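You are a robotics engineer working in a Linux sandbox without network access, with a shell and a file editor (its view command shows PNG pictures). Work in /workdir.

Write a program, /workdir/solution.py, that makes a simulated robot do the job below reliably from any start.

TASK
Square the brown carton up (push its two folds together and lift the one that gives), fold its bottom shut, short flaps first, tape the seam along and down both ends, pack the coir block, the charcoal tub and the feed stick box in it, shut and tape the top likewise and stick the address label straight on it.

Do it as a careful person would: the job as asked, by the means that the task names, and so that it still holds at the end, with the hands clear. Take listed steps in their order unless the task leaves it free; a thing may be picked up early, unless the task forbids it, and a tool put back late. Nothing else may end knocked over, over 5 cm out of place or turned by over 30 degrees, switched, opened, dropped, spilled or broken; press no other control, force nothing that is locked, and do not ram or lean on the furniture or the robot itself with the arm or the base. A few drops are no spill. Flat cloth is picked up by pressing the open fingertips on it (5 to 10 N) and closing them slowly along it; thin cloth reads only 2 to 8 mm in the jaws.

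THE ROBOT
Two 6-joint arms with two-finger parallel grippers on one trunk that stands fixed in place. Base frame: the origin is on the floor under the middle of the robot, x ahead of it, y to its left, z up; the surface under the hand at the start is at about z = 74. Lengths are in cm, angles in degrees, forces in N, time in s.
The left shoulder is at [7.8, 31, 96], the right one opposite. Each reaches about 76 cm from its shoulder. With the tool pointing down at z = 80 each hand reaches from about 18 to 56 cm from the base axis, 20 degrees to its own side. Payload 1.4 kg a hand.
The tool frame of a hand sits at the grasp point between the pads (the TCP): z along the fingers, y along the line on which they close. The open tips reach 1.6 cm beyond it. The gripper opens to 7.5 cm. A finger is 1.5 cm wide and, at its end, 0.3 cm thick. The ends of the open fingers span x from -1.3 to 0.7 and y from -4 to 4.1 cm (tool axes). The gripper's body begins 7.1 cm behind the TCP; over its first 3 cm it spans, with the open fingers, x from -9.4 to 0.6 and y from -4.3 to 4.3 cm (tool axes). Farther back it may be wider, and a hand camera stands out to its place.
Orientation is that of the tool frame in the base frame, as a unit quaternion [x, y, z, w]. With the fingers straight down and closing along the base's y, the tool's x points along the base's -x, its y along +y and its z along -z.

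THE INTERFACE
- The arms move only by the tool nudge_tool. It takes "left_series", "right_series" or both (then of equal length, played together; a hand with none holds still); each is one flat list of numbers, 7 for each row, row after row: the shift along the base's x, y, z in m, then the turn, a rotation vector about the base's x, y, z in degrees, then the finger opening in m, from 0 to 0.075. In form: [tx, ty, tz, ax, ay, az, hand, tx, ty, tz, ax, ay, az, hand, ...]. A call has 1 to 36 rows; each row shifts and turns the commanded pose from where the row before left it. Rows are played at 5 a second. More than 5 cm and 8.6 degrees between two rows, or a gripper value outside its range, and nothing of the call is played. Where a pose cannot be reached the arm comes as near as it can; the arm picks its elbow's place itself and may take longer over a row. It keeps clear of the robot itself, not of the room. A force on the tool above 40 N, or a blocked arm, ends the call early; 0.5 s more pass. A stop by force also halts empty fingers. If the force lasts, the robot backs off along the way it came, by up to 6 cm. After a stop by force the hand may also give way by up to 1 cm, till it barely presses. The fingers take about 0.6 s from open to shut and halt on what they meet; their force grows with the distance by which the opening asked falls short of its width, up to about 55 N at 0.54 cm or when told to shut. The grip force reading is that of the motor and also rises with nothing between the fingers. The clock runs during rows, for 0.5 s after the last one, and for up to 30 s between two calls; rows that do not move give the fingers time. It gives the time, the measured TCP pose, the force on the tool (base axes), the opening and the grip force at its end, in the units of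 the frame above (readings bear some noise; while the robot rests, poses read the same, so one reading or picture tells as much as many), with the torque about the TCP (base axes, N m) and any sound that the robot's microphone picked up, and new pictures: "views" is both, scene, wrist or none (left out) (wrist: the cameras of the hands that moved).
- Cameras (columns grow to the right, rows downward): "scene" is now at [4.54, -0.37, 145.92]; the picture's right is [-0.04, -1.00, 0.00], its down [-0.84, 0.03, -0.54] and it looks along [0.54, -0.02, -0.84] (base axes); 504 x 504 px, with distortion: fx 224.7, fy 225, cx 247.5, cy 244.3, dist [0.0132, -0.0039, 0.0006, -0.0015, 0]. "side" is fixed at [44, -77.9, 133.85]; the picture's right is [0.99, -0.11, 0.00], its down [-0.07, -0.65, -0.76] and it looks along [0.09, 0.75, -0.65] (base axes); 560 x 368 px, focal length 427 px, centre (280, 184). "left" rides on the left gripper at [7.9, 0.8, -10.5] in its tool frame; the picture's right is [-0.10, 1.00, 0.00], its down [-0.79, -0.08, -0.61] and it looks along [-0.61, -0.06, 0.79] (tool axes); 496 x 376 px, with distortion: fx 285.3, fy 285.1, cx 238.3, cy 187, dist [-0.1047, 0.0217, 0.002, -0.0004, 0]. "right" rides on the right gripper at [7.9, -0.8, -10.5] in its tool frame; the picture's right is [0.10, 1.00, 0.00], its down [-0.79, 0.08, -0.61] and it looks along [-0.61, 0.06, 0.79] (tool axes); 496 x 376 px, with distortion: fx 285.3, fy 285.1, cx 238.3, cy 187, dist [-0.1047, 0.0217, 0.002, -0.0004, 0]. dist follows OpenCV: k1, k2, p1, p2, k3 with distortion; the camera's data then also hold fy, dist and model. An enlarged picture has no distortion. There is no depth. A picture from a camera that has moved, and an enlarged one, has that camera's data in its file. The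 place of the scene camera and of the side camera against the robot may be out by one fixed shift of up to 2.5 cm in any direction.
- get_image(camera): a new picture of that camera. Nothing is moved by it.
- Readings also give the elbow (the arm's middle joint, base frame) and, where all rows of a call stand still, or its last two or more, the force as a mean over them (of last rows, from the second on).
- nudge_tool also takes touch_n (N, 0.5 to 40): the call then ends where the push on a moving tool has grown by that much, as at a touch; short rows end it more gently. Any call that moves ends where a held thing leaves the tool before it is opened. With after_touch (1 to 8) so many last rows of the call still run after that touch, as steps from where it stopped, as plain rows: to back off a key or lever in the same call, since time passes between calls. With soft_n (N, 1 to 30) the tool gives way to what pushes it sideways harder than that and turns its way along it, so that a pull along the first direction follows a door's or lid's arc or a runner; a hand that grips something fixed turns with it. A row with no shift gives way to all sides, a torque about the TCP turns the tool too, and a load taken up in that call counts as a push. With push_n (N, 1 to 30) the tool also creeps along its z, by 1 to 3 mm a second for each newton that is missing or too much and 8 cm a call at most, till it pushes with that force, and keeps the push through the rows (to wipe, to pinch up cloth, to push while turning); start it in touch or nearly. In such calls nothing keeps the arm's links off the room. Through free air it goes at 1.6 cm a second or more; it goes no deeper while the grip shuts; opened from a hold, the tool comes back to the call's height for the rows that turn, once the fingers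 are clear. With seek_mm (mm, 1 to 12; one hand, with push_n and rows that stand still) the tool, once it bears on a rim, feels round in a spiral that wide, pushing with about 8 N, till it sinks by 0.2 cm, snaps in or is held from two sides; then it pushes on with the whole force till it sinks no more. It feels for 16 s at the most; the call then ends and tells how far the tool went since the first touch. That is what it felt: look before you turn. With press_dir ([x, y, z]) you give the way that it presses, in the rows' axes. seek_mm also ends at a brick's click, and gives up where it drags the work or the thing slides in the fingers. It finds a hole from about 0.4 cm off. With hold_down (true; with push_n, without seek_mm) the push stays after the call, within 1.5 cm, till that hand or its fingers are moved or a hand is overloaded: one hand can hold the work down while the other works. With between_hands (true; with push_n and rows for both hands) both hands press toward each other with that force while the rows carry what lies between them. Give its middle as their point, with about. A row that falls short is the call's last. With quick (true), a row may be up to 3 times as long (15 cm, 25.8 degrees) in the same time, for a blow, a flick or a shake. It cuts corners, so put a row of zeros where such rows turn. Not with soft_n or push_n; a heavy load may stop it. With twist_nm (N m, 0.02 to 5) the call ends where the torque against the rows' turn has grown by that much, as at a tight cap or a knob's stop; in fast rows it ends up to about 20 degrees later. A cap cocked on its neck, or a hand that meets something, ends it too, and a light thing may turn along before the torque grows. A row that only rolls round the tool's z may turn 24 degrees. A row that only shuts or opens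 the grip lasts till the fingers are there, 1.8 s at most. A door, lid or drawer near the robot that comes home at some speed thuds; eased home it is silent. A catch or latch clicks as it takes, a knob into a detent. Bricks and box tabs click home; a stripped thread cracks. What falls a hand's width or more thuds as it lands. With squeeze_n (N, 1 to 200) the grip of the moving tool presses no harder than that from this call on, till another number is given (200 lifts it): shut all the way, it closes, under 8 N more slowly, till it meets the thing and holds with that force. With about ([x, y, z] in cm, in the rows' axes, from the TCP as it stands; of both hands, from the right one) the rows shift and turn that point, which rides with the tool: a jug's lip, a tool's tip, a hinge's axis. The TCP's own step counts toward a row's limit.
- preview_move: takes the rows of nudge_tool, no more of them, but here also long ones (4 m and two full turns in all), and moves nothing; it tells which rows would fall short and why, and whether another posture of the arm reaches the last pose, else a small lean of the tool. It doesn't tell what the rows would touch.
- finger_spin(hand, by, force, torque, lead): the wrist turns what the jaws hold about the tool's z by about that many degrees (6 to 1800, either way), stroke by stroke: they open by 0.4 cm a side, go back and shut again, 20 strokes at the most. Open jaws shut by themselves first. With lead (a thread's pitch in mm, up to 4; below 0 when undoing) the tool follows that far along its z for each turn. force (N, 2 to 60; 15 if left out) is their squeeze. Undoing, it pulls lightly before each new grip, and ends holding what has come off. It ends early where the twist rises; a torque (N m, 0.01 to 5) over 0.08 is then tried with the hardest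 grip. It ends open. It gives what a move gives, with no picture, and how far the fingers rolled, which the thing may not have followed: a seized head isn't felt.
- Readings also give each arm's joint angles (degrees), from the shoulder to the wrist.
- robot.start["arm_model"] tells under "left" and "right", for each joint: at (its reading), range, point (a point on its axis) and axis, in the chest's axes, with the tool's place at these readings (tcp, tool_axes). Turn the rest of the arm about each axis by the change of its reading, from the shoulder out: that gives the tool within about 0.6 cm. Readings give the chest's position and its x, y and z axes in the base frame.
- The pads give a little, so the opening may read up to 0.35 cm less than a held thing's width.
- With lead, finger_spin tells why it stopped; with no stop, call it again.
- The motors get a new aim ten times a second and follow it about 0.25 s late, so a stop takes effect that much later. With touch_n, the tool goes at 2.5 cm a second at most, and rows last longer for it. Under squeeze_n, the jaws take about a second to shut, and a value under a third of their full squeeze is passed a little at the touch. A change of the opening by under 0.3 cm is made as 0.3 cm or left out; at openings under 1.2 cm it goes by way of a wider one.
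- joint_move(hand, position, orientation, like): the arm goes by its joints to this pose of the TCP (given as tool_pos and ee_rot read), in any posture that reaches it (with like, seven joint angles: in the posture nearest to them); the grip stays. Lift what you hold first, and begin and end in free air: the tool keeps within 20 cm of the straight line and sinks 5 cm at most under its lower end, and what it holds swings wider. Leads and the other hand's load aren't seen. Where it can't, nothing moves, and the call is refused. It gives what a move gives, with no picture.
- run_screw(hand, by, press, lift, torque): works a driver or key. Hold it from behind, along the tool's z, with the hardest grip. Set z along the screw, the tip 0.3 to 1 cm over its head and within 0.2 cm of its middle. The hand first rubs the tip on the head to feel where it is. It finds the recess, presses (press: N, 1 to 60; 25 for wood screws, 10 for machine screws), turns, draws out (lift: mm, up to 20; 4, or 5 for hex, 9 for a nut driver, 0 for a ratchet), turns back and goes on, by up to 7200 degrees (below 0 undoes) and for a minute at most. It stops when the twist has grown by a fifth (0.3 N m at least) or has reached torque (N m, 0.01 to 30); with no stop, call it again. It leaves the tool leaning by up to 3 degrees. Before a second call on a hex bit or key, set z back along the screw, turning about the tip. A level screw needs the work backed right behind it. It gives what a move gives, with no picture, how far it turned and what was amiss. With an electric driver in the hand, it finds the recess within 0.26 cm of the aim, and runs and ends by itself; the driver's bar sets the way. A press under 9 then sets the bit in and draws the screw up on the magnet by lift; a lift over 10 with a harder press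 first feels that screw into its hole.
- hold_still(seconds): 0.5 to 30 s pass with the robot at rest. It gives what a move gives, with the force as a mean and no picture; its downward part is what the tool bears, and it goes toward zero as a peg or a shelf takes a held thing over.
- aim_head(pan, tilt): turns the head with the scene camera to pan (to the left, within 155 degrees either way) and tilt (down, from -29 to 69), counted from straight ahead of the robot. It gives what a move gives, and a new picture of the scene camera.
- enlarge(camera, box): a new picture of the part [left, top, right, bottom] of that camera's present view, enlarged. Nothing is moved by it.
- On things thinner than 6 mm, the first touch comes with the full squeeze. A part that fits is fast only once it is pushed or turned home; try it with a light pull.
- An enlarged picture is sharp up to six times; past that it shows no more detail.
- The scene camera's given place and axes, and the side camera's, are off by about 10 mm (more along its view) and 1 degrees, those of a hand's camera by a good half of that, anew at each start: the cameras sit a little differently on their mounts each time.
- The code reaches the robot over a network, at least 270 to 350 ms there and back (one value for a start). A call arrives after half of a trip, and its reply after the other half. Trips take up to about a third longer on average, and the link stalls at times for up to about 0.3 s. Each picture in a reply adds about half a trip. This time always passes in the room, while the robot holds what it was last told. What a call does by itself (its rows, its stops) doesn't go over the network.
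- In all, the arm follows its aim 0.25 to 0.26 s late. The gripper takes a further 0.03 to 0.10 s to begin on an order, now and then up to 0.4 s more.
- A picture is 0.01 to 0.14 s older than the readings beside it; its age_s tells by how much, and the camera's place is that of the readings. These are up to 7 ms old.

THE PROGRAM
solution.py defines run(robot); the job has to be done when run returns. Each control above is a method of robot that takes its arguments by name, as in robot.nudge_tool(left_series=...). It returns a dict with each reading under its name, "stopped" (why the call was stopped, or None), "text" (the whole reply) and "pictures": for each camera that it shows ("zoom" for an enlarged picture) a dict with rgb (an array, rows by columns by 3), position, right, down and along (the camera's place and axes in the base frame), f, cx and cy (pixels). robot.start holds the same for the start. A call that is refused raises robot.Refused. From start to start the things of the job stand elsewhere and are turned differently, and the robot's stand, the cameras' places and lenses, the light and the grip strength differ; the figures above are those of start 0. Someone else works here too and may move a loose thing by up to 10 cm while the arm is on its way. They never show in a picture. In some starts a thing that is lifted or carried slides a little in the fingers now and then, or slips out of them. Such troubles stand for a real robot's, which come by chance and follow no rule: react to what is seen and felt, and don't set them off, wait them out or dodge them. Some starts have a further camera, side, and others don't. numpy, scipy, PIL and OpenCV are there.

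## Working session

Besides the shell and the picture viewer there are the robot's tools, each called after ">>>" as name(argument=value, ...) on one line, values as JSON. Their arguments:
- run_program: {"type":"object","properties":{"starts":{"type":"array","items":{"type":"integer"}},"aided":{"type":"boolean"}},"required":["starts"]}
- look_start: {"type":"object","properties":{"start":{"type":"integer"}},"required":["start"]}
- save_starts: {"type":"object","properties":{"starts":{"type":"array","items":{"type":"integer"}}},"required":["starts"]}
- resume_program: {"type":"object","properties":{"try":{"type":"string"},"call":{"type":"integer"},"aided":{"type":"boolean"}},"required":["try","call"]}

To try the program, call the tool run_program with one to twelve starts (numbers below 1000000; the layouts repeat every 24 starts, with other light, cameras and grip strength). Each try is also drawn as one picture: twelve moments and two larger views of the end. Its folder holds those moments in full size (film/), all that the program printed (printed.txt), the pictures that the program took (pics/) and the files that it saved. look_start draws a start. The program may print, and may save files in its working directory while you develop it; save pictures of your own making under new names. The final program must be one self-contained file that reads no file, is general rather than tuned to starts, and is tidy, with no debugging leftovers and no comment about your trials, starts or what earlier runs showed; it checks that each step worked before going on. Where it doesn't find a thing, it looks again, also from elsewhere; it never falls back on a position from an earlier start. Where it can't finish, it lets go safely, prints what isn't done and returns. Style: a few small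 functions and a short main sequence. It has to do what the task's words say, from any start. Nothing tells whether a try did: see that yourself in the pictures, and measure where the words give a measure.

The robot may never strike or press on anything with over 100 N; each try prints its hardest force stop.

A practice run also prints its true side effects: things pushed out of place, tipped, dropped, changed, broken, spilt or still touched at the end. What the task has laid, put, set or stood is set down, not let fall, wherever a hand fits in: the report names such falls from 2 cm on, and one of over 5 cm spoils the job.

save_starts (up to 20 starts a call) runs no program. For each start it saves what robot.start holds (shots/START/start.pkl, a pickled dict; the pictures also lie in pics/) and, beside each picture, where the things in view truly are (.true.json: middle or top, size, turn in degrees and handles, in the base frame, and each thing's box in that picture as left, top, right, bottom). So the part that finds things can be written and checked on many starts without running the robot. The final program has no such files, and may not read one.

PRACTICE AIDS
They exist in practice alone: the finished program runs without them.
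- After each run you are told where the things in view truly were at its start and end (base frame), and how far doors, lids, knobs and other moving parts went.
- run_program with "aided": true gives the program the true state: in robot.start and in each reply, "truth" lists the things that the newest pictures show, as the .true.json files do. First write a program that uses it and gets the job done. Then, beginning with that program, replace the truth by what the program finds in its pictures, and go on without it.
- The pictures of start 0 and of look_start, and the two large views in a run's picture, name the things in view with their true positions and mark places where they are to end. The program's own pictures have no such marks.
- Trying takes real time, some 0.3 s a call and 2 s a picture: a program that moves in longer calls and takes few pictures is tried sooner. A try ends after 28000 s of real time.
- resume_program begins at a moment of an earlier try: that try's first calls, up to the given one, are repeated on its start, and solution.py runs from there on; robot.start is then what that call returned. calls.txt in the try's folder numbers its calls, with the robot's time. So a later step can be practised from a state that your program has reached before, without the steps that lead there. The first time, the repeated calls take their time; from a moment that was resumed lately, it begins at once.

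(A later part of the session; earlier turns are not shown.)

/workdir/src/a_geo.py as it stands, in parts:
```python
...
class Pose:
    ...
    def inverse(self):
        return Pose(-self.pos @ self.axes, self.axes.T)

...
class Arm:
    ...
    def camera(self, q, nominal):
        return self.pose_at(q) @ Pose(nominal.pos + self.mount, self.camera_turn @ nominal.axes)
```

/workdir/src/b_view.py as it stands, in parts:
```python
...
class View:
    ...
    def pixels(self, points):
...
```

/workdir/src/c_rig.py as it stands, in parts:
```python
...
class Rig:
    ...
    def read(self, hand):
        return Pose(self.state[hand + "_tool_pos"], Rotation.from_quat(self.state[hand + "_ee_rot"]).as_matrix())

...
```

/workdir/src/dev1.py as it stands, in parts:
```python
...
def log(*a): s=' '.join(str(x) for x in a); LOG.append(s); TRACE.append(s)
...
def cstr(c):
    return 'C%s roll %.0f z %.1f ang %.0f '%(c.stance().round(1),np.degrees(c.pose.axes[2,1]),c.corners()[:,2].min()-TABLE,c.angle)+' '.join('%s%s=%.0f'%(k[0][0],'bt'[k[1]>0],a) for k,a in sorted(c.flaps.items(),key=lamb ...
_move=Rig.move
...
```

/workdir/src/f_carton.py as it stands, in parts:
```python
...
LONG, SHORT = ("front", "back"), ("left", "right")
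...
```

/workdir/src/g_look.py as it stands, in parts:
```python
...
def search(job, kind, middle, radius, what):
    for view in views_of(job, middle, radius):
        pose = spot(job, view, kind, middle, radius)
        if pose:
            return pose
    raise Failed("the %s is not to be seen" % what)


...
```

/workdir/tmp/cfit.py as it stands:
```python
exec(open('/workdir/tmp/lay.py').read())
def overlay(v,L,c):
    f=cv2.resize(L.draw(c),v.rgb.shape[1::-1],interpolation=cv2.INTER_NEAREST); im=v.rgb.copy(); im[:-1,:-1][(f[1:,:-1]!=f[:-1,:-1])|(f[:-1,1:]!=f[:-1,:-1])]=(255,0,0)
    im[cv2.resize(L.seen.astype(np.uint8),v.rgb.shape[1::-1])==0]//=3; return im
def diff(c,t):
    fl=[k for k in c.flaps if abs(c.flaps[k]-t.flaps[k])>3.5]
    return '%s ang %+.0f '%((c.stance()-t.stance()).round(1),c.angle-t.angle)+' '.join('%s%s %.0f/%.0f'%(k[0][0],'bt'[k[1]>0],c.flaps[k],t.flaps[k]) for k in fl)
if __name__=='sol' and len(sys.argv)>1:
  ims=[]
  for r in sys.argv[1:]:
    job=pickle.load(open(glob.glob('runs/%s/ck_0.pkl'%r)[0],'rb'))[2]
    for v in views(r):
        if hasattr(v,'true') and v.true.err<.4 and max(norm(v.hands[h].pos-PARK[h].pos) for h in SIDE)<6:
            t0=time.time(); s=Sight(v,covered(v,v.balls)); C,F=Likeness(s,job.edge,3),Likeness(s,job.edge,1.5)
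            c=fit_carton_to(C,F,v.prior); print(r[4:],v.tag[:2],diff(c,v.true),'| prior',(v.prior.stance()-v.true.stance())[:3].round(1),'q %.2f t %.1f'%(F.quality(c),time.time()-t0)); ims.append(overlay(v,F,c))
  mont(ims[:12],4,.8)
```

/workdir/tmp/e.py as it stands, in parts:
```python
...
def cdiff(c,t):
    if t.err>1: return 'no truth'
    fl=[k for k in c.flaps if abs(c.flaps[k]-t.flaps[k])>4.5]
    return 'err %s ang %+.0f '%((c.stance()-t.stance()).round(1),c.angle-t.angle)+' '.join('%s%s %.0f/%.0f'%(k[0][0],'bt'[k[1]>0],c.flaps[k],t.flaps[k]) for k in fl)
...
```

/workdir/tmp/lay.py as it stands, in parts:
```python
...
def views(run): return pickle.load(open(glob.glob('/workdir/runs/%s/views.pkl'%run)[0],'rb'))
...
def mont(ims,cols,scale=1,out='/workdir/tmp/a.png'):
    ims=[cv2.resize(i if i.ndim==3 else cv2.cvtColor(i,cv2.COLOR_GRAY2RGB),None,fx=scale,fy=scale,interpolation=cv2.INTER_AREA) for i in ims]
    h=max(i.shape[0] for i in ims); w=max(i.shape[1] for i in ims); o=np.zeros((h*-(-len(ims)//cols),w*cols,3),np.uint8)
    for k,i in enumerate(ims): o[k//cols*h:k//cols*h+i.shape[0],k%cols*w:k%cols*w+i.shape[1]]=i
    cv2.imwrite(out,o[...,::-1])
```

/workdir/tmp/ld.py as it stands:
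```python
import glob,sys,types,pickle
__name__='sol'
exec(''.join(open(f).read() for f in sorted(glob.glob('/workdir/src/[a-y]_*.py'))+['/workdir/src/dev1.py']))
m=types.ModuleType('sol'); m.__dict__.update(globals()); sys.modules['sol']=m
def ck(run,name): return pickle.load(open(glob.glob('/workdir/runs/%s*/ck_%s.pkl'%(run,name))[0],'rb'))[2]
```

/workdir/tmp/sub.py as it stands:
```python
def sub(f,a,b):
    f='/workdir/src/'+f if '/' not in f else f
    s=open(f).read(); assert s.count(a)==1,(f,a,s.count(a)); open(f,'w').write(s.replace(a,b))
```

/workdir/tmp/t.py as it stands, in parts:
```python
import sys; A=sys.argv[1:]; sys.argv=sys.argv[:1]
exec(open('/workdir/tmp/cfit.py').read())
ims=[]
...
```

```bash
cd /workdir; cat > tmp/lg.sh <<'EOF'
#!/bin/bash
# lg.sh RUN_startN [fromstep] : concise log
f=/workdir/runs/$1/log.txt; a=${2:-0}
if [ $a -gt 0 ]; then sed -n "/^-- $((a-1)) /,\$p" $f | grep . > /tmp/lg.txt || cp $f /tmp/lg.txt; else cp $f /tmp/lg.txt; fi
grep -v '^   > \|look_round\|^  File\|^ *[~^]\+$\|Traceback' /tmp/lg.txt | sed 's/roll -\?0 z -\?0.0 //; s/the force on the tool changed by as much.*/touch/' | cut -c1-${W:-175}
EOF
chmod +x tmp/lg.sh; tmp/lg.sh 073_start0; echo; tmp/lg.sh 073_start6
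```

```text
-- 0 find the things done, call 41, t 133, real 135
    confirm:1069  tape g P(47.0,-49.1,74.0;3) err [ 0.1 -0.1] -2
    locate:1049  tape g P(38.5,-62.6,74.0;35) err [-0.4  0.5] -1
-- 1 lay the tape gun ready done, call 52, t 162, real 160
    again P(45.3,-13.5,74.0;-3) P(45.3,-13.7,74.0;-3)
    again P(45.3,-13.5,74.0;-3) P(45.3,-13.7,74.0;-3)
    saw C[ 45.3 -20.   -3.5   0. ] ang 30  q0.97  err [-0.1  0.1 -0.1 -0.1] ang -0 
    saw C[ 45.3 -19.5  -4.8   0. ] ang 86  q0.98  err [-0.   0.1  0.1  0.2] ang -1 
-- 2 square the carton up done, call 84, t 265, real 266
    saw C[ 41.9 -22.9  28.8  90. ] ang 84 bb=-5 fb=-2 q0.92  err [-0.2  0.2 -0.3  0. ] ang +0 
-- 3 stand it bottom up done, call 95, t 300, real 308
    saw C[ 42.1 -22.9  27.4  90. ] ang 84 bb=-6 fb=-3 lb=24 q0.90  err [-0.2  0.3 -0.6  0. ] ang +0 
    saw C[ 42.2 -22.7  28.4  90. ] ang 83 bb=-6 fb=-2 lb=24 rb=19 q0.96  err [-0.2  0.2 -0.4 -0.2] ang +0 
    saw C[ 42.6 -22.6  28.8  90. ] ang 87 bb=-6 fb=-3 lb=51 rb=53 q0.96  err [-0.2  0.2 -0.7 -0.1] ang -0 
    saw C[ 42.5 -22.4  27.7  90. ] ang 88 bb=-6 fb=-3 lb=84 rb=53 q0.96  err [-0.1  0.1 -0.2  0. ] ang +0 
    saw C[ 42.9 -23.1  26.3  90. ] ang 87 bb=-6 fb=-2 lb=82 rb=92 q0.94  err [-0.2  0.2 -0.6 -0.1] ang +0 
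-- 4 fold the bottom's short flaps done, call 139, t 439, real 464
    saw C[ 42.7 -23.4  25.7  90. ] ang 88 bb=-8 fb=33 lb=82 rb=92 q0.94  err [-0.4  0.2 -0.   0. ] ang -0 rb 92/85
    saw C[ 42.8 -23.4  25.7  90. ] ang 89 bb=34 fb=32 lb=82 rb=92 q0.95  err [-0.2  0.2 -0.2  0.1] ang -0 rb 92/86
    saw C[ 41.8 -23.6  27.8  90. ] ang 89 bb=32 fb=42 lb=82 rb=92 q0.94  err [-0.3  0.2  0.4 -0.1] ang -0 rb 92/86
Trouble: a long flap stands too high.
    saw C[ 41.9 -23.6  27.4  90. ] ang 90 bb=33 fb=42 lb=82 rb=92 q0.93  err [-0.3  0.2  0.  -0.1] ang +0 rb 92/86
    saw C[ 26.8 -39.   12.3  90. ] ang 56 bb=55 fb=54 lb=82 rb=92 q0.85  err [ 0.   6.2  2.  27. ] ang -33 fb 54/48 bb 55/33 lb 82/88 rb 92/87
-- 5 fold the bottom's long flaps done, call 177, t 575, real 592
    confirm gain 158 off 8.6 q0.59 err [-4.3 -2.9  1.3  2.9] ang -32 bb 55/33 lb 82/89 rt 0/-15
Trouble: the carton was not under the hands.
    saw C[ 30.4 -35.7  10.5  90. ] ang 87 bb=35 fb=44 lb=82 rb=92 q0.93 SEARCHED err [-0.7  0.4 -0.5  2.9] ang -0 fb 44/50 lb 82/89 rt 0/-15
    saw C[ 42.5 -22.8  29.4  90. ] ang 88 bb=32 fb=47 lb=82 rb=92 q0.96  err [-0.2  0.2 -0.4  0. ] ang +0 rt 0/-15
    confirm:1069  tape g P(38.5,-63.4,74.0;37) err [-0.4 -0.3] 1
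    saw C[ 42.3 -21.1  17.5  90. ] ang 87 bb=90 fb=52 lb=82 rb=92 q0.94  err [-0.4  0.1  0.4 -0. ] ang -0 lb 82/90
   no hold the carton (array([ 0. , -0.7, -0.7]), array([ 0.3,  0.6, -0.7])) 2 [-0.16]
   no hold the carton (array([ 0.1, -0.9, -0.3]), array([-0.6, -0.3,  0.7])) 2 [-0.16]
Trouble: found no way to hold the carton.
    saw C[ 38.6 -23.  -22.5  90. ] ang 87 bb=53 fb=37 lb=82 rb=92 q0.97  err [-0.3  0.1 -0.2  0.1] ang -0 rt 0/-15
    saw C[ 42.3 -22.8  29.2  90. ] ang 87 bb=51 fb=36 lb=82 rb=92 q0.93  err [-0.4  0.1  0.5 -0. ] ang -1 rt 0/-15
    confirm:1069  tape g P(38.5,-63.6,74.0;39) err [-0.3 -0.3] 1
    saw C[ 42.4 -22.7  29.5  90. ] ang 86 bb=90 fb=87 lb=82 rb=92 q0.95  err [-0.4  0.1  0.6 -0.1] ang -1 lb 82/90
    locate:1049  tape g P(39.3,-63.1,74.0;40) err [-0.3  0.2] 0
    saw C[ 43.5 -23.   34.2  90. ] ang 87 bb=87 fb=93 lb=82 rb=92 q0.95  err [-0.2  0.1 -0.  -0. ] ang -1 rt 0/-15
-- 6 tape the bottom done, call 282, t 924, real 1063
    saw C[ 49.  -19.9  25.3 180. ] ang 88 bb=87 fb=93 lb=82 rb=92 q0.89  err [-0.1  0.  -0.4  0.1] ang +0 rt 0/-15
  !! #303 walk:1520 clam. ['stopped in row 15 (right hand): the force on the tool passed its limit at 46 N (the readings are from after the stop); the commanded pose is now th
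    saw C[ 40.9 -22.9  28.4 270. ] ang 87 bb=87 fb=93 lb=82 rb=92 bt=2 lt=2 rt=-13 q0.96  err [-0.6  0.3  0.1 -0. ] ang -0 
-- 7 turn the carton upright done, call 309, t 1022, real 1160
    confirm:1069  coir b P(48.4,3.7,74.0;7) err [-0.2  0.1] -0
    locate:1049  coir b P(45.8,2.2,74.0;120) err [0.1 0.3] -1
    confirm:1069  coir b P(45.8,2.2,74.0;119) err [0.1 0.4] -2
    saw C[ 40.6 -23.1  29.1 270. ] ang 88 bb=87 fb=93 lb=82 rb=92 lt=2 rt=-13 q0.94  err [-0.6  0.3  0.3 -0.1] ang +0 
-- 8 pack the coir block done, call 336, t 1105, real 1251
    confirm:1069  feed s P(50.8,16.0,74.0;82) err [-0.   0.1] -0
    locate:1049  feed s P(41.6,9.9,74.0;161) err [0.1 0.2] 1
    confirm:1069  feed s P(41.7,10.0,74.0;161) err [0.2 0.3] 1
    saw C[ 40.  -23.1  30.7 270. ] ang 89 bb=87 fb=93 lb=82 rb=92 lt=3 rt=-14 q0.95  err [-0.7  0.4  0.6  0.1] ang +2 
-- 9 pack the feed stick box done, call 362, t 1187, real 1340
    confirm:1069  charco P(68.6,-1.8,74.0;7) err [0.2 0.2] 0
    locate:1049  charco P(50.8,-7.7,74.0;31) err [-0.2  0.1] -0
    again P(50.8,-7.7,74.0;31) None
    locate:1049  charco P(50.8,-7.7,74.0;11) err [-0.2  0.1] 0
Trouble: the charcoal tub was not under the hand.
    saw C[ 40.  -23.1  30.3 270. ] ang 89 bb=87 fb=93 lb=82 rb=92 lt=4 rt=-14 q0.95  err [-0.7  0.4  0.2  0.1] ang +2 
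    again P(50.8,-7.7,74.0;11) None
    locate:1049  charco P(50.8,-7.7,74.0;13) err [-0.2  0.1] 0
Trouble: the charcoal tub was not under the hand.
    saw C[ 40.  -23.1  30.4 270. ] ang 88 bb=87 fb=93 lb=82 rb=92 lt=3 rt=-14 q0.94  err [-0.7  0.4  0.2  0.1] ang +0 
    again P(50.8,-7.7,74.0;13) None
    locate:1049  charco P(50.8,-7.7,74.0;-6) err [-0.2  0.1] 0
Trouble: the charcoal tub was not under the hand.
    saw C[ 40.  -23.1  30.4 270. ] ang 88 bb=87 fb=93 lb=82 rb=92 lt=3 rt=-14 q0.95  err [-0.7  0.4  0.3  0.1] ang +0 
    else: attempt(job,globals()[step.__name__],*args)
    return step(job, *arguments)
    take_good(job, "right", name, pose, grip)
    pose = confirm(job, hand, name) @ pose
    raise Failed("the %s was not under the hand" % name)
sol.Failed: the charcoal tub was not under the hand


  !! #22 calibrate:1122 park. ['right hand out of reach, approached as far as the arm can: row 2 (row 2: joint 4 at its end (1 is at the shoulder); short by 0.5 cm and 2.0 deg
Trouble: the right arm was stopped on its way.
-- 0 find the things done, call 65, t 199, real 201
    confirm:1069  tape g P(37.6,-51.1,74.0;5) err [-1. -0.] 0
  !! #75 leave_gun:1728 park. ['right hand out of reach, approached as far as the arm can: row 20 (row 20: joint 4 at its end (1 is at the shoulder); short by 0.6 cm and 2.0 d
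Trouble: the right arm was stopped on its way.
    confirm:1069  tape g P(39.3,-62.7,74.0;39) err [-0.1 -0.3] 3
  !! #88 leave_gun:1728 park. ['right hand out of reach, approached as far as the arm can: row 18 (row 18: joint 4 at its end (1 is at the shoulder); short by 0.7 cm and 2.0 d
Trouble: the right arm was stopped on its way.
    confirm:1069  tape g P(39.3,-62.9,74.0;35) err [ 0.5 -0.5] -1
  !! #101 leave_gun:1728 park. ['right hand out of reach, approached as far as the arm can: row 18 (row 18: joint 4 at its end (1 is at the shoulder); short by 1.3 cm and 4.0 
Trouble: the right arm was stopped on its way.
  !! #104 back_off:2106 park. ['right hand out of reach, approached as far as the arm can: row 3 (row 3: joint 4 at its end (1 is at the shoulder); short by 1.3 cm and 4.0 deg
 stopped on its way

During handling of the above exception, another exception occurred:

    else: attempt(job,globals()[step.__name__],*args)
    back_off(job)
    job.park()
    self.space.travel(hand, PARK[hand])
    raise Failed("the %s arm was stopped on its way" % hand)
sol.Failed: the right arm was stopped on its way
```

```bash
cd /workdir; tmp/lg.sh 073_start1 2; echo; tmp/lg.sh 073_start2 2
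```

```text
-- 1 lay the tape gun ready done, call 69, t 197, real 189
    again P(43.2,-14.5,74.0;-0) P(43.2,-14.4,74.0;-0)
    again P(43.2,-14.5,74.0;-0) P(43.0,-14.4,74.0;0)
    saw C[ 43.5 -20.8  -1.5   0. ] ang 30  q0.96  err [ 0.   0.2 -0.7 -0.2] ang -0 
    saw C[ 43.9 -20.3  -2.4   0. ] ang 85  q0.93  err [ 0.1  0.1 -0.9 -0.1] ang -1 
-- 2 square the carton up done, call 100, t 298, real 297
    saw C[ 44.9 -24.1  -9.4   0. ] ang 59  q0.95 SEARCHED err [ 0.   0.1 -0.5 -0.2] ang -1 
  !! #123 see_carton:1231 park. ['stopped in row 10 (left hand): the held thing left the tool; the commanded pose is now the measured one']
Trouble: the left arm was stopped on its way.
    saw C[ 60.  -39.   56.6  90. ] ang 2 bb=-4 q0.18 SEARCHED no truth
iled: the left arm was stopped on its way
During handling of the above exception, another exception occurred:
    else: attempt(job,globals()[step.__name__],*args)
    back_off(job)
    see_carton(job)
    try: _see(job,park)
    raise Failed("the carton is not to be made out")
sol.Failed: the carton is not to be made out

-- 1 lay the tape gun ready done, call 52, t 152, real 144
    again P(36.8,-9.1,74.0;-1) P(36.9,-8.9,74.0;-2)
    again P(44.1,-9.1,74.0;-2) P(44.1,-9.0,74.0;-2)
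    again P(44.1,-9.1,74.0;-2) P(44.1,-9.1,74.0;-2)
    saw C[ 43.9 -15.2  -2.1   0. ] ang 31  q0.97  err [-0.3 -0.1  0.  -0.4] ang +0 
    saw C[ 43.9 -14.4  -3.2   0. ] ang 86  q0.97  err [-0.2 -0.   0.3  0.1] ang -1 
-- 2 square the carton up done, call 97, t 292, real 286
    saw C[ 40.4 -20.7  30.8  90. ] ang 80 bb=-5 rb=-2 q0.91  err [-0.4  0.1  0.3 -0. ] ang -0 
-- 3 stand it bottom up done, call 108, t 328, real 330
    saw C[ 40.  -20.6  28.1  90. ] ang 83 bb=-5 fb=-2 lb=21 q0.90  err [-0.5  0.1  0.1  0.1] ang +0 
    saw C[ 40.1 -20.4  28.5  90. ] ang 82 bb=-4 fb=-3 lb=19 rb=20 q0.91  err [-0.2 -0.1  0.1 -0.2] ang -0 
    saw C[ 40.4 -20.1  28.8  90. ] ang 87 bb=-6 fb=-3 lb=54 rb=51 q0.93  err [-0.2  0.  -0.2  0.1] ang -0 
    saw C[ 40.  -19.8  27.1  90. ] ang 88 bb=-6 fb=-3 lb=83 rb=51 q0.94  err [-0.3 -0.1  0.   0.1] ang +1 
    confirm gain 11 off 0.3 q0.91 err [-0.3 -0.1  0.   0. ] ang +1 
    saw C[ 39.9 -19.9  26.7  90. ] ang 88 bb=-6 fb=-2 lb=82 rb=82 q0.92  err [-0.3 -0.1  0.2  0.1] ang +0 
-- 4 fold the bottom's short flaps done, call 152, t 465, real 486
    saw C[ 36.2 -23.7  25.4  90. ] ang 101 bb=-6 fb=-2 lb=82 rb=82 q0.40 SEARCHED err [ -3.5  -0.4 -15.5 -88.7] ang +13 
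Trouble: the carton is not to be made out.
    saw C[ 36.3 -23.5  26.   90. ] ang 104 bb=-6 fb=-2 lb=82 rb=82 q0.41 SEARCHED err [ -3.4  -0.2 -15.  -88.7] ang +16 
.Failed: the carton is not to be made out
During handling of the above exception, another exception occurred:
    else: attempt(job,globals()[step.__name__],*args)
    back_off(job)
    see_carton(job)
    try: _see(job,park)
    raise Failed("the carton is not to be made out")
sol.Failed: the carton is not to be made out
```

```bash
cd /workdir; grep -n "stand_up\|see_carton" -A1 runs/073_start1/trace.txt | sed -n '/stand_up/,$p' | cut -c1-190 | head -60; grep "stand the" runs/073_start*/log.txt
```

```text
159:  #102 t314 stand_up:1482 trav. L tip[ 31.6 -12.9  91. ] lag[-0.1 -0.3  0.8] F[-1.  1.  4.] w5.00
160-         C[ 43.4 -20.5  -1.5  -2.9] roll -0 z 0.1 ang 85 bb=6 fb=3
161:  #104 t317 stand_up:1484  L tip[ 34.1 -18.1  89.7] lag[-0.  -0.2  0.7] F[-2.  2.  2.] w5.00
162-         C[ 44.8 -24.1  -8.7  -0. ] roll 0 z 0.1 ang 60 bb=4
163:  #105 t319 stand_up:1485  L tip[ 34.6 -18.   91.2] lag[-0.1 -0.1 -0.2] F[-1.  0. -2.] w0.00
164-         C[ 44.8 -24.1  -8.7  -0. ] roll 0 z 0.1 ang 60 
165:  #106 t323 stand_up:1486  L tip[ 38.1 -23.3 102.1] lag[-0.  -0.1  0. ] F[ 2. -5.  2.] w0.00
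166-         C[ 44.8 -24.1  -8.7  -0. ] roll 0 z 0.1 ang 60 
167:  #107 t329 stand_up:1487  L tip[ 48.3 -17.5  96.4] lag[-0.1 -0.2 -0. ] F[ 3. -1. -0.] w0.00
168-         C[ 44.8 -24.1  -8.8   0.1] roll 0 z 0.1 ang 60 
169:  #108 t331 stand_up:1488 set_. L tip[ 48.3 -17.5  96.4] lag[-0.1 -0.2 -0. ] F[ 3. -2.  1.] w3.00
170-         C[ 44.8 -24.1  -8.8   0.1] roll 0 z 0.1 ang 60 
171:  #109 t332 stand_up:1489  L tip[ 46.4 -13.9  99.1] lag[ 0.1 -0.4  0.2] F[ 1. -2.  0.] w3.00
172-         C[ 44.8 -24.1  -8.7  -0. ] roll 0 z 0.1 ang 60 
173:  #110 t337 see_carton:1231 park. L tip[23.9 41.8 97.3] lag[ 0.1 -0.2 -0.1] F[ 2.  0. -1.] w3.00
174-         C[ 44.8 -24.2  -8.9   0.2] roll 0 z 0.0 ang 60 
--
178:  #115 t354 stand_up:1482 trav. L tip[ 34.  -18.2  87.9] lag[ 0.1 -0.4  0. ] F[-1. -0.  2.] w5.00
179-         C[ 44.8 -24.1  -8.7  -0. ] roll 0 z 0.1 ang 60 
180:  #117 t357 stand_up:1484  L tip[ 34.7 -23.9  87.3] lag[-0.1 -0.2  0.2] F[-0.  2.  2.] w5.00
181-         C[ 44.8 -24.1  -8.7  -0. ] roll 0 z 0.1 ang 60 
182:  #118 t359 stand_up:1485  L tip[ 35.2 -23.9  88.6] lag[-0.1 -0.1 -0.8] F[ 0. -0. -1.] w3.28
183-         C[ 45.3 -24.5  -5.6  -1.6] roll -9 z 0.0 ang 61 bb=3
184:  #119 t363 stand_up:1486  L tip[ 39.  -26.6 100.9] lag[-0.  -0.1 -0.4] F[-1.  0. -1.] w3.23
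185-         C[ 41.5 -26.1  41.6  44.6] roll -4 z -0.1 ang 76 bb=-2
186:  #120 t369 stand_up:1487  L tip[ 49.5 -21.3  98.7] lag[ 0.3 -0.7  2. ] F[ 4. -1.  7.] w3.23
187-         C[ 47.4 -22.8  41.8  76.8] roll -2 z -0.0 ang 69 bb=14 rb=-2 ft=12 lt=-2
188:  #121 t370 stand_up:1488 set_. L tip[ 49.6 -21.3  98.7] lag[ 0.5 -0.6  2. ] F[2. 0. 5.] w3.23
189-         C[ 47.4 -22.8  41.4  76.8] roll -2 z -0.0 ang 70 bb=14 rb=-2 ft=12
190:  #122 t372 stand_up:1489  L tip[ 47.2 -16.9  99.4] lag[ 0.3 -0.4  1. ] F[ 4. -3.  3.] w3.23
191-         C[ 46.4 -20.6  43.6  74.2] roll 0 z -0.0 ang 90 bb=8 ft=7
192:  #123 t375 see_carton:1231 park. L tip[ 50.7   9.3 101.6] lag[0. 0. 0.] F[-2.  2.  0.] w2.83
193-         C[48.8 -0.8 61.6 95.4] roll -2 z 7.2 ang 86 
194:  !! #123 see_carton:1231 park. ['stopped in row 10 (left hand): the held thing left the tool; the commanded pose is now the measured one']
195-Trouble: the left arm was stopped on its way.
--
214:    see_carton(job)
215-    ~~~~~~~~~~^^^^^
216:  File "solution.py", line 2248, in see_carton
217-    try: _see(job,park)
--
219:  File "solution.py", line 1240, in see_carton
220-    raise Failed("the carton is not to be made out")
runs/073_start0/log.txt:   > stand the carton up left -4 -60 -1 room 1.2 0s
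runs/073_start1/log.txt:   > stand the carton up left -4 -60 -1 room 1.2 0s
runs/073_start1/log.txt:   > stand the carton up left -4 -70 -1 room 0.7 0s
runs/073_start2/log.txt:   > stand the carton up left -4 -50 -1 room 1.2 0s
runs/073_start3/log.txt:   > stand the carton up left -4 -50 -1 room 1.2 0s
runs/073_start4/log.txt:   > stand the carton up left -4 -60 -1 room 1.2 0s
runs/073_start5/log.txt:   > stand the carton up left -4 -50 -1 room 1.2 0s
runs/073_start7/log.txt:   > stand the carton up left -4 -60 -1 room 0.9 0s
```

View /workdir/runs/073_start1/film.png

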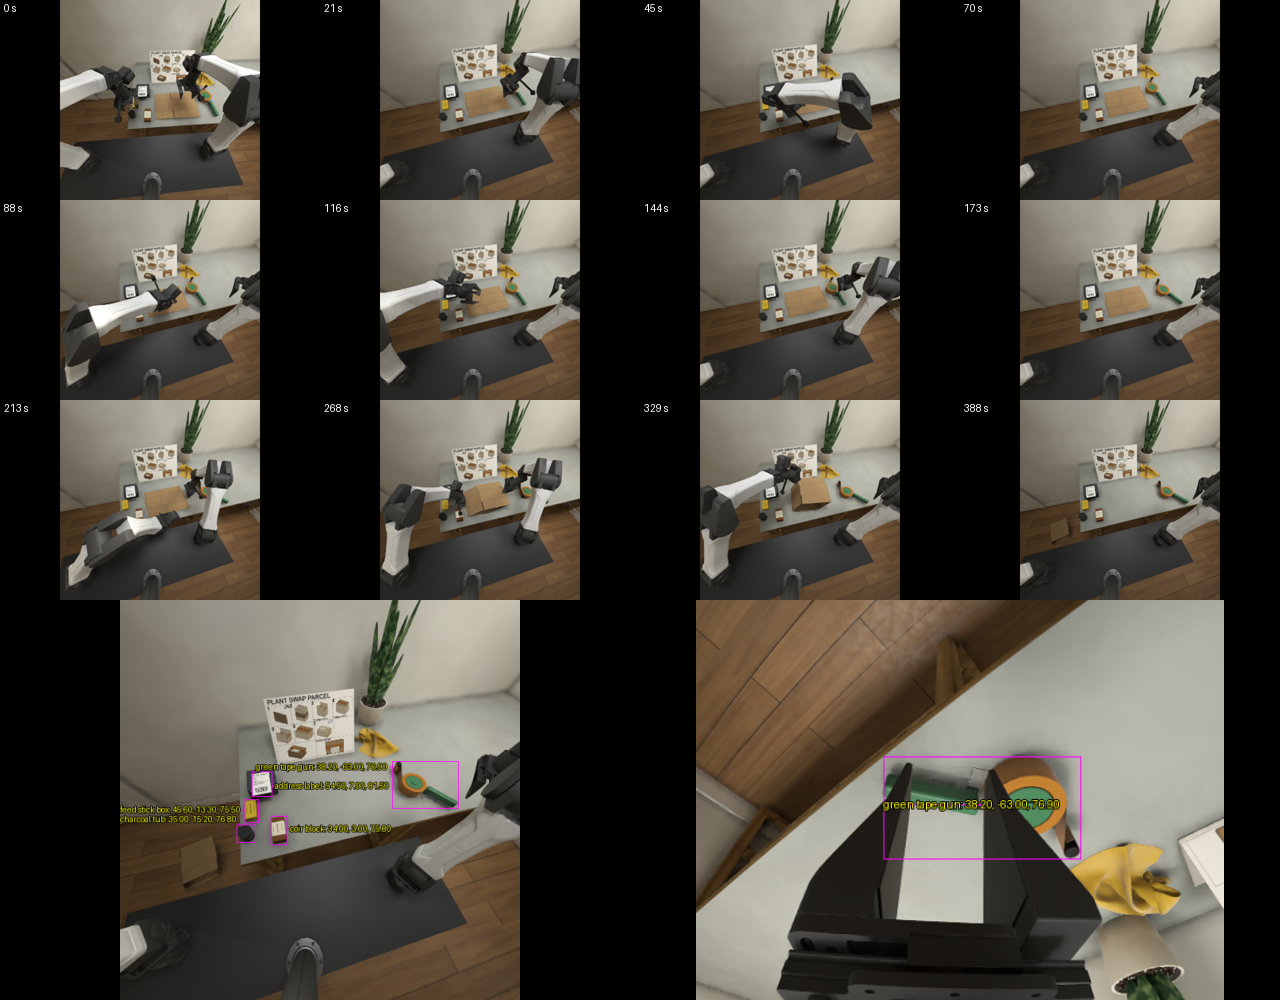

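```bash
cd /workdir; cat tmp/lay.py; cat > tmp/vv.py <<'EOF'
"""vv.py RUN_startN regex|calls... : montage of the views whose tag matches, with the model's hand balls"""
exec(open('/workdir/tmp/cfit.py').read().split("if __name__")[0])
import re
def show(v,balls=True,k=1):
    im=cv2.resize(v.rgb,None,fx=k,fy=k,interpolation=cv2.INTER_CUBIC)
    if balls and v.source=='scene':
        for h,p in v.hands.items():
            for b in v.balls:
                if b[3]<.6:
                    d=(v.camera.inverse()@b[:3])[2]; cv2.circle(im,tuple(int(x) for x in v.pixels(b[:3])*k),max(1,int(k*v.focal[0]*b[3]/d)),(0,255,255),1)
    cv2.putText(im,'%d %s'%(v.call,v.tag[:22]),(3,14),0,.5,(255,255,0),1); return im
if __name__=='sol' and len(sys.argv)>2:
    ims=[]
    for a in sys.argv[1:]:
        if '_start' in a: V=views(a)
        elif a[0]=='+': continue
        else: ims+=[show(v) for v in V if (str(v.call)==a if a.isdigit() else re.search(a,v.tag+' '+v.source))]
    n=len(ims); print(n); mont(ims[:16],min(n,2 if n<5 else 3 if n<10 else 4),1.2 if n<5 else .85 if n<10 else .65)
EOF
python tmp/vv.py 073_start1 103 073_start0 '^3 carton'
```

```text
exec(open('/workdir/tmp/ld.py').read())
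import json
def truth(s):
    t={}
    for f in glob.glob(f'/workdir/shots/{s}/pics/*.true.json'):
        d=json.load(open(f)); d=d if isinstance(d,list) else d.get('things',d)
        for x in d: t[x['name']]=x
    return t
def start(s): return pickle.load(open(f'/workdir/shots/{s}/start.pkl','rb'))
def views(run): return pickle.load(open(glob.glob('/workdir/runs/%s/views.pkl'%run)[0],'rb'))
def dset(s): return views('07[01]_start%d'%s)
def tagged(V,tag): return [v for v in V if v.tag==tag]
def mont(ims,cols,scale=1,out='/workdir/tmp/a.png'):
    ims=[cv2.resize(i if i.ndim==3 else cv2.cvtColor(i,cv2.COLOR_GRAY2RGB),None,fx=scale,fy=scale,interpolation=cv2.INTER_AREA) for i in ims]
    h=max(i.shape[0] for i in ims); w=max(i.shape[1] for i in ims); o=np.zeros((h*-(-len(ims)//cols),w*cols,3),np.uint8)
    for k,i in enumerate(ims): o[k//cols*h:k//cols*h+i.shape[0],k%cols*w:k%cols*w+i.shape[1]]=i
    cv2.imwrite(out,o[...,::-1])
3
```

View /workdir/tmp/a.png

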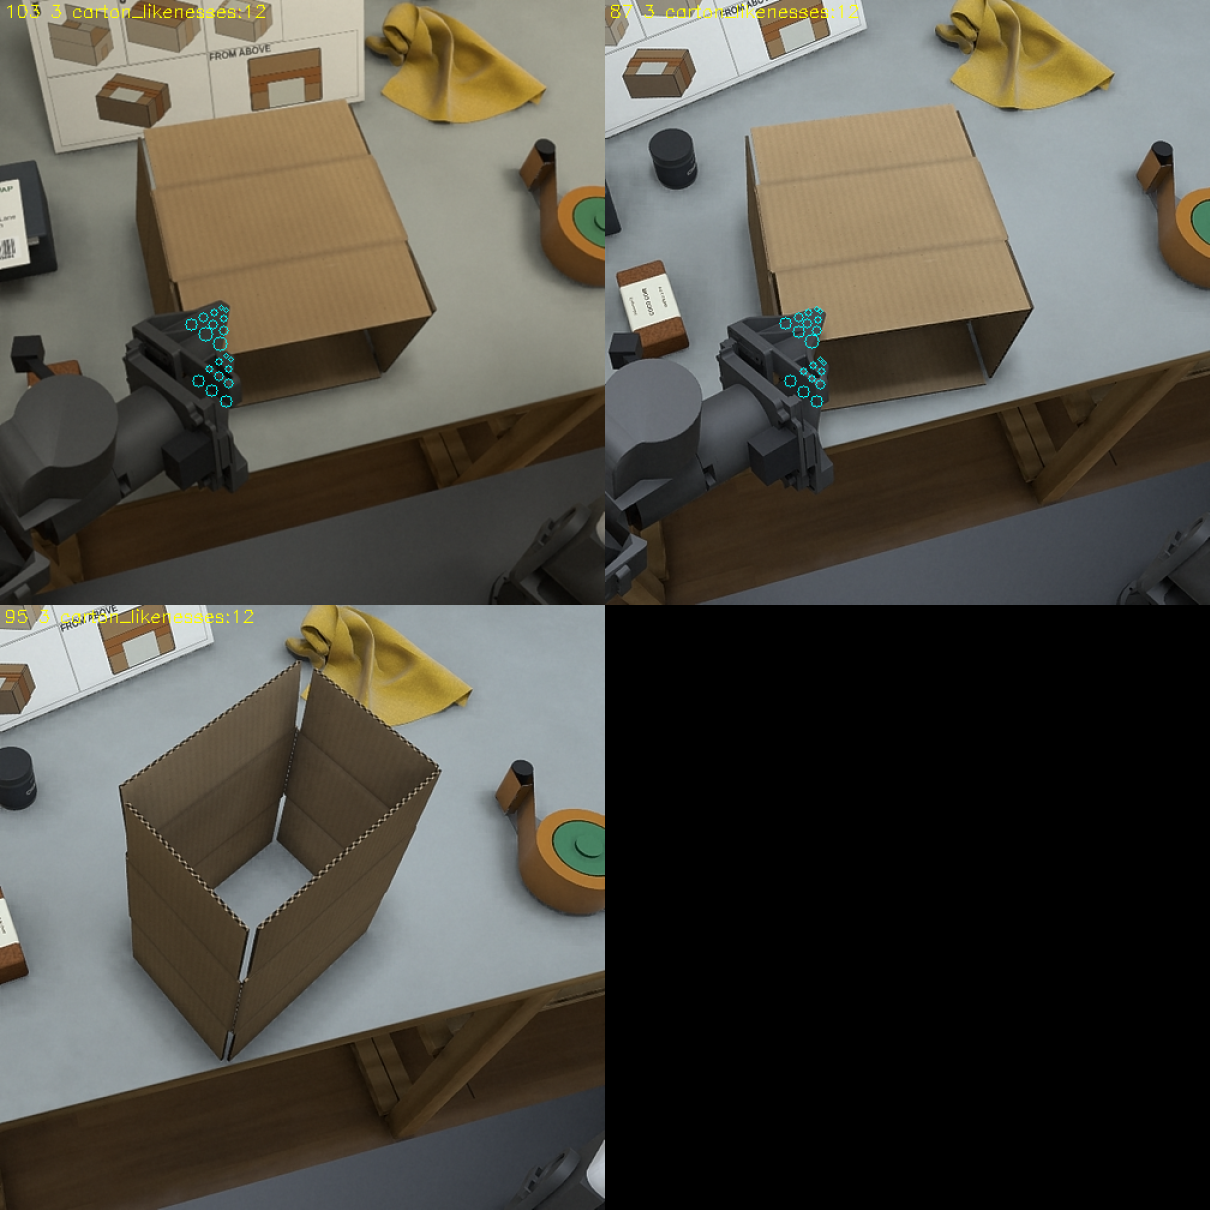

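```bash
cd /workdir; cat > tmp/tr.sh <<'EOF'
#!/bin/bash
# tr.sh RUN_startN firstcall lastcall
awk -v a=$2 -v b=$3 '/^  #/{n=substr($1,2)+0} n>=a&&n<=b' /workdir/runs/$1/trace.txt | sed 's/roll -\?0 z -\?0.0 //; s/  */ /g; s/\[ /[/g' | awk '/^ C\[/{printf " ||%s",$0;next}{printf "\n%s",$0}' | cut -c1-${W:-235}; echo
EOF
chmod +x tmp/tr.sh; tmp/tr.sh 073_start2 152 164; tmp/tr.sh 073_start0 160 177
```

```text
 #153 t475 crease:1585 trav. L tip[27.1 -12.1 98. ] lag[-0.1 0. -0.1] F[-0. 2. 2.] w2.98 || C[40.2 -19.8 26.4 90. ] roll 0 z -0.1 ang 87 bb=-7 lb=81 rb=82
 #155 t478 crease:1587 L tip[29.1 -16.1 97.2] lag[-0. -0. -0.1] F[-1. 2. 1.] w2.98 || C[40.2 -19.8 26.4 90. ] roll 0 z -0.1 ang 87 bb=-7 lb=81 rb=82
 #156 t479 crease:1588 set_. L tip[29.1 -16.1 97.2] lag[-0.1 -0.1 -0.1] F[-1. 2. -0.] w0.25 || C[40. -19.9 26.7 89.3] ang 87 bb=-7 fb=-2 lb=81 rb=82
 #157 t484 crease:1589 L tip[35.7 -13.5 97.8] lag[1.6 0. 4.4] F[3. 1. 9.] w0.26 || C[37.6 -24. 30.3 137.5] roll -12 z 0.0 ang 90 bb=-7 fb=24 lb=83 rb=83 bt=7 lt=2
 #158 t486 crease:1590 L tip[33. -15.2 100.5] lag[0.5 -0.8 4.4] F[2. -1. 5.] w0.26 || C[36.4 -25.1 27. 133. ] roll -10 z 0.0 ang 87 bb=-7 fb=-3 lb=82 rb=82 bt=7 lt=3
 #159 t488 crease:1591 set_. L tip[32.5 -14.5 96.2] lag[0.1 -0.1 0.1] F[0. -0. 1.] w1.96 || C[39.7 -23.3 41.1 178.8] roll 0 z 0.1 ang 88 bb=-3 fb=4 lb=80 rb=81
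 #160 t489 crease:1592 L tip[30.9 -10.4 96.7] lag[0. -0.2 -0.1] F[2. -4. -1.] w1.96 || C[39.7 -23.3 41.1 178.8] roll 0 z 0.1 ang 88 bb=-3 fb=4 lb=80 rb=81
 #161 t497 see_carton:1231 park. L tip[23.9 41.9 97.2] lag[0.1 -0.1 -0.2] F[1. 0. 0.] w1.96 || C[39.7 -23.3 41. 178.7] roll 0 z -0.3 ang 88 bb=-6 fb=37 lb=82 rb=82
 saw C[36.2 -23.7 25.4 90. ] ang 101 bb=-6 fb=-2 lb=82 rb=82 q0.40 SEARCHED err [-3.5 -0.4 -15.5 -88.7] ang +13 
Trouble: the carton is not to be made out.


 #161 t517 push_flaps:1617 trav. L tip[48.4 -19.8 97.2] lag[-0.1 -0.4 0. ] F[4. -3. 1.] w0.00 || C[43.1 -23.7 25.8 89.9] roll 0 z -0.1 ang 89 bb=32 fb=35 lb=86 rb=86
 #162 t522 push_flaps:1617 trav. R tip[36.9 -27.6 97. ] lag[-0.2 -0.2 -0.1] F[3. -4. 1.] w0.00 || C[43.1 -23.7 25.8 89.9] roll 0 z -0.1 ang 89 bb=32 fb=35 lb=86 rb=86
 #164 t527 push_flaps:1620 L tip[46. -22.3 93.8] lag[1.5 -0.9 2.2] F[1. 4. 8.] w0.00 R tip[41.2 -25.2 92.4] lag[0. 0.4 0.8] F[-1. -2. 8.] w0.00 || C[42.9 -23.8 25.8 90. ] roll -0 z -0.1 ang 88 bb=63 fb=88 lb=90 rb=90
 #165 t530 push_flaps:1620 L tip[46.7 -20.5 96.3] lag[-0. -0.2 -0.1] F[-4. 4. -1.] w0.00 R tip[39.1 -26.5 96.5] lag[0.3 0.2 0.1] F[2. -0. -0.] w0.00 || C[42.2 -23.8 27.2 90. ] roll -0 z -0.1 ang 90 bb=34 fb=45 lb=87 rb=86 ft=2
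 #166 t538 see_carton:1231 park. L tip[24.1 41.9 97.1] lag[0.3 -0.1 -0.3] F[-1. 0. -2.] w0.00 || C[42.2 -23.8 27.2 90. ] roll -0 z -0.1 ang 90 bb=34 fb=45 lb=87 rb=86 ft=2
 #167 t542 see_carton:1231 park. R tip[19.8 -56.8 98.2] lag[-0. 0. -0.2] F[-1. 1. -0.] w0.00 || C[42.1 -23.8 27.4 90.1] roll -0 z -0.1 ang 90 bb=53 fb=45 lb=82 rb=86 ft=2
 saw C[41.8 -23.6 27.8 90. ] ang 89 bb=32 fb=42 lb=82 rb=92 q0.94 err [-0.3 0.2 0.4 -0.1] ang -0 rb 92/86
Trouble: a long flap stands too high.
 saw C[41.9 -23.6 27.4 90. ] ang 90 bb=33 fb=42 lb=82 rb=92 q0.93 err [-0.3 0.2 0. -0.1] ang +0 rb 92/86
 > push a flap in (array([0.2, -0.8, -0.5]), array([-0.9, 0.1, -0.5])) room 1.6 0s
 > push a flap in (array([0.4, 0.8, -0.5]), array([-0.6, -0.2, -0.8])) room 2.0 0s
 #170 t553 push_flaps:1617 trav. L tip[47.2 -19.7 97.1] lag[-0.1 -0.3 0. ] F[3. -2. 1.] w0.00 || C[42.2 -23.8 27.1 90. ] roll 0 z -0.1 ang 90 bb=34 fb=45 lb=87 rb=86 ft=2
 #171 t557 push_flaps:1617 trav. R tip[36.4 -28.2 96.9] lag[-0.1 -0.3 -0.2] F[-3. 3. -2.] w0.00 || C[42.2 -23.8 27.1 90. ] roll 0 z -0.1 ang 90 bb=34 fb=45 lb=87 rb=86 ft=2
 #173 t563 push_flaps:1620 L tip[45. -22.2 93.5] lag[1.6 -0.8 1.9] F[4. 0. 5.] w0.00 R tip[40.6 -25.5 92.1] lag[0.2 0.3 0.6] F[-0. -0. 4.] w0.00 || C[40.2 -24.7 28.4 89.6] roll -0 z -0.1 ang 89 bb=54 fb=90 lb=90 rb=90 ft=10
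 #174 t565 push_flaps:1620 L tip[45.6 -20.6 96.3] lag[-0.1 -0.3 -0.1] F[-3. 2. -1.] w0.00 R tip[38.4 -26.9 96.5] lag[0.3 0.1 0.1] F[-2. 1. 0.] w0.00 || C[38.6 -25.7 32.4 88.2] roll 0 z -0.1 ang 88 bb=34 fb=52 lb=88 rb=88 ft=2
 #175 t571 see_carton:1231 park. L tip[24.1 41.8 97.3] lag[0.3 -0.2 -0.1] F[-1. -1. -0.] w0.00 || C[38.6 -25.7 32.3 88.3] roll -0 z -0.1 ang 88 bb=34 fb=52 lb=88 rb=88 ft=2
 #176 t575 see_carton:1231 park. R tip[19.8 -57. 98.6] lag[-0. -0.2 0.2] F[-2. 3. -1.] w0.00 || C[26.8 -45.2 10.3 63. ] roll -5 z -3.3 ang 89 bb=33 fb=48 lb=88 rb=87
 saw C[26.8 -39. 12.3 90. ] ang 56 bb=55 fb=54 lb=82 rb=92 q0.85 err [0. 6.2 2. 27. ] ang -33 fb 54/48 bb 55/33 lb 82/88 rb 92/87
-- 5 fold the bottom's long flaps done, call 177, t 575, real 592
 > clamp the carton (array([0. , -1. , -0.3]), array([-0. , 0.3, -1. ])) room 2.3 0s
 > clamp the carton (array([0.8, 0.5, -0.4]), array([-0. , 0.7, 0.7])) room 1.5 0s
```

```bash
cd /workdir; python - <<'EOF'
exec(open('/workdir/tmp/sub.py').read())
sub('dev1.py',"    c.err=9\n","    c.err=9; c.obs=set(obs)\n")
sub('dev1.py',"if abs(a)>1.5)","if abs(a)>1.5 and k in getattr(c,'obs',[k]))")
sub('/workdir/tmp/e.py',"if abs(c.flaps[k]-t.flaps[k])>4.5]","if k in t.obs and abs(c.flaps[k]-t.flaps[k])>3]")
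EOF
cat > tmp/t.py <<'EOF'
exec(open('/workdir/tmp/lay.py').read())
for s in (0,2,3,4,5,7):
    V=views('073_start%d'%s); print('start',s)
    for v in V:
        if hasattr(v,'fit') and v.tag[:2] in('4 ','5 '):
            t=v.truth; g=lambda w: t.get('brown carton %s bottom flap'%w,{}).get('now',np.nan)
            print('  ',v.call,' '.join('%s %3.0f/%3.0f'%(w[0],v.fit.flaps[w,-1],g(w)) for w in SHORT+LONG),len(t))
EOF
python tmp/t.py; grep -o "[a-z]* bottom flap turns[^;]*" runs/073_start*/*.txt | head -0; ls runs/073_start0
```

```text
start 0
   105 l  24/nan r  -1/ -0 f  -3/ -1 b  -6/nan 12
   115 l  24/nan r  19/ 20 f  -2/ -1 b  -6/nan 12
   123 l  51/nan r  53/ 55 f  -3/ -1 b  -6/nan 12
   131 l  84/nan r  53/ 55 f  -3/ -1 b  -6/nan 12
   139 l  82/nan r  92/ 96 f  -2/ -1 b  -6/nan 12
   149 l  82/nan r  92/ 85 f  33/ 36 b  -8/nan 12
   160 l  82/nan r  92/ 86 f  32/ 35 b  34/nan 12
   168 l  82/nan r  92/ 86 f  42/ 45 b  32/nan 12
   169 l  82/nan r  92/ 86 f  42/ 45 b  33/nan 12
   177 l  82/ 88 r  92/ 87 f  54/ 48 b  55/ 33 16
start 2
   118 l  21/nan r  -1/ -0 f  -2/ -1 b  -5/nan 12
   128 l  19/nan r  20/ 20 f  -3/ -1 b  -4/nan 12
   136 l  54/nan r  51/ 53 f  -3/ -1 b  -6/nan 12
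   144 l  83/nan r  51/ 53 f  -3/ -1 b  -6/nan 12
   152 l  82/nan r  82/ 82 f  -2/ -1 b  -6/nan 12
   164 l  82/nan r  82/nan f  -2/nan b  -6/nan 12
   169 l  82/nan r  82/nan f  -2/nan b  -6/nan 12
start 3
   104 l  23/nan r  -1/ -0 f   0/ -2 b  -6/nan 12
   114 l  21/nan r  23/ 23 f   0/ -2 b  -6/nan 12
   122 l  50/nan r  53/ 55 f   0/ -2 b  -8/nan 12
   130 l  83/nan r  53/ 55 f   1/ -1 b  -9/nan 12
   138 l  82/nan r  83/ 84 f   0/ -1 b  -7/nan 12
   148 l  82/nan r  83/ 84 f  34/ 34 b  -7/nan 12
   159 l  82/nan r  83/ 85 f  35/ 34 b  31/nan 12
   169 l  82/nan r  83/ 86 f  45/ 46 b  37/nan 12
start 4
   102 l  22/nan r  -1/ -0 f  -4/ -2 b  -6/nan 12
   112 l  21/nan r  19/ 20 f  -2/ -2 b  -6/nan 12
   125 l  21/ 20 r  18/ 20 f  -3/ -2 b  -6/nan 13
   133 l  50/ 50 r  51/ 53 f  -3/ -3 b  -7/nan 13
   141 l  83/ 82 r  51/ 53 f  -3/ -3 b  -6/nan 13
   149 l  82/ 82 r  90/ 96 f  -3/ -3 b  -6/nan 13
   159 l  82/ 87 r  90/ 85 f  33/ 35 b  -7/nan 13
   170 l  82/ 86 r  90/ 86 f  33/ 35 b  32/ 33 14
   180 l  82/ 87 r  90/ 86 f  43/ 46 b  36/ 38 14
start 5
   121 l  21/nan r  -0/ -0 f  -4/ -2 b  -4/nan 12
   131 l  19/nan r  20/ 20 f  -3/ -1 b  -4/nan 12
   139 l  52/nan r  52/ 54 f  -3/ -1 b  -6/nan 12
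   147 l  92/nan r  52/ 53 f  -2/ -1 b  -6/nan 12
   155 l  83/nan r  92/ 94 f  -3/ -1 b  -6/nan 12
   165 l  83/nan r  92/ 85 f  33/ 35 b  -7/nan 12
   177 l  83/nan r  92/ 87 f  33/ 35 b  34/nan 12
   185 l  83/nan r  92/ 87 f  45/ 46 b  38/nan 12
start 7
   117 l  19/nan r  -1/nan f  -4/ -2 b  -6/nan 8
   128 l  19/nan r  19/nan f  -3/ -2 b  -6/nan 8
   143 l  20/nan r  19/ 20 f  -4/ -2 b  -6/nan 11
   152 l  41/nan r  33/ 33 f  -4/ -4 b  -6/nan 11
   161 l  82/nan r  32/ 33 f  -5/ -4 b  -6/nan 11
   164 l  83/nan r  32/ 33 f  -5/ -4 b  -6/nan 11
   173 l  84/nan r  52/ 54 f  -5/ -4 b  -6/nan 11
   182 l  82/nan r  80/ 83 f  -5/ -4 b  -7/nan 11
   193 l  82/nan r  80/ 83 f  30/ 32 b  -8/nan 12
   204 l  82/nan r  80/ 86 f  24/ 27 b  35/nan 12
   212 l  82/nan r  80/ 86 f  42/ 45 b  35/nan 12
calls.txt
ck_0.pkl
ck_1.pkl
ck_2.pkl
ck_3.pkl
ck_4.pkl
ck_5.pkl
ck_6.pkl
ck_7.pkl
ck_8.pkl
ck_9.pkl
film
film.png
log.txt
pics
printed.txt
solution.py
trace.txt
views.pkl
```

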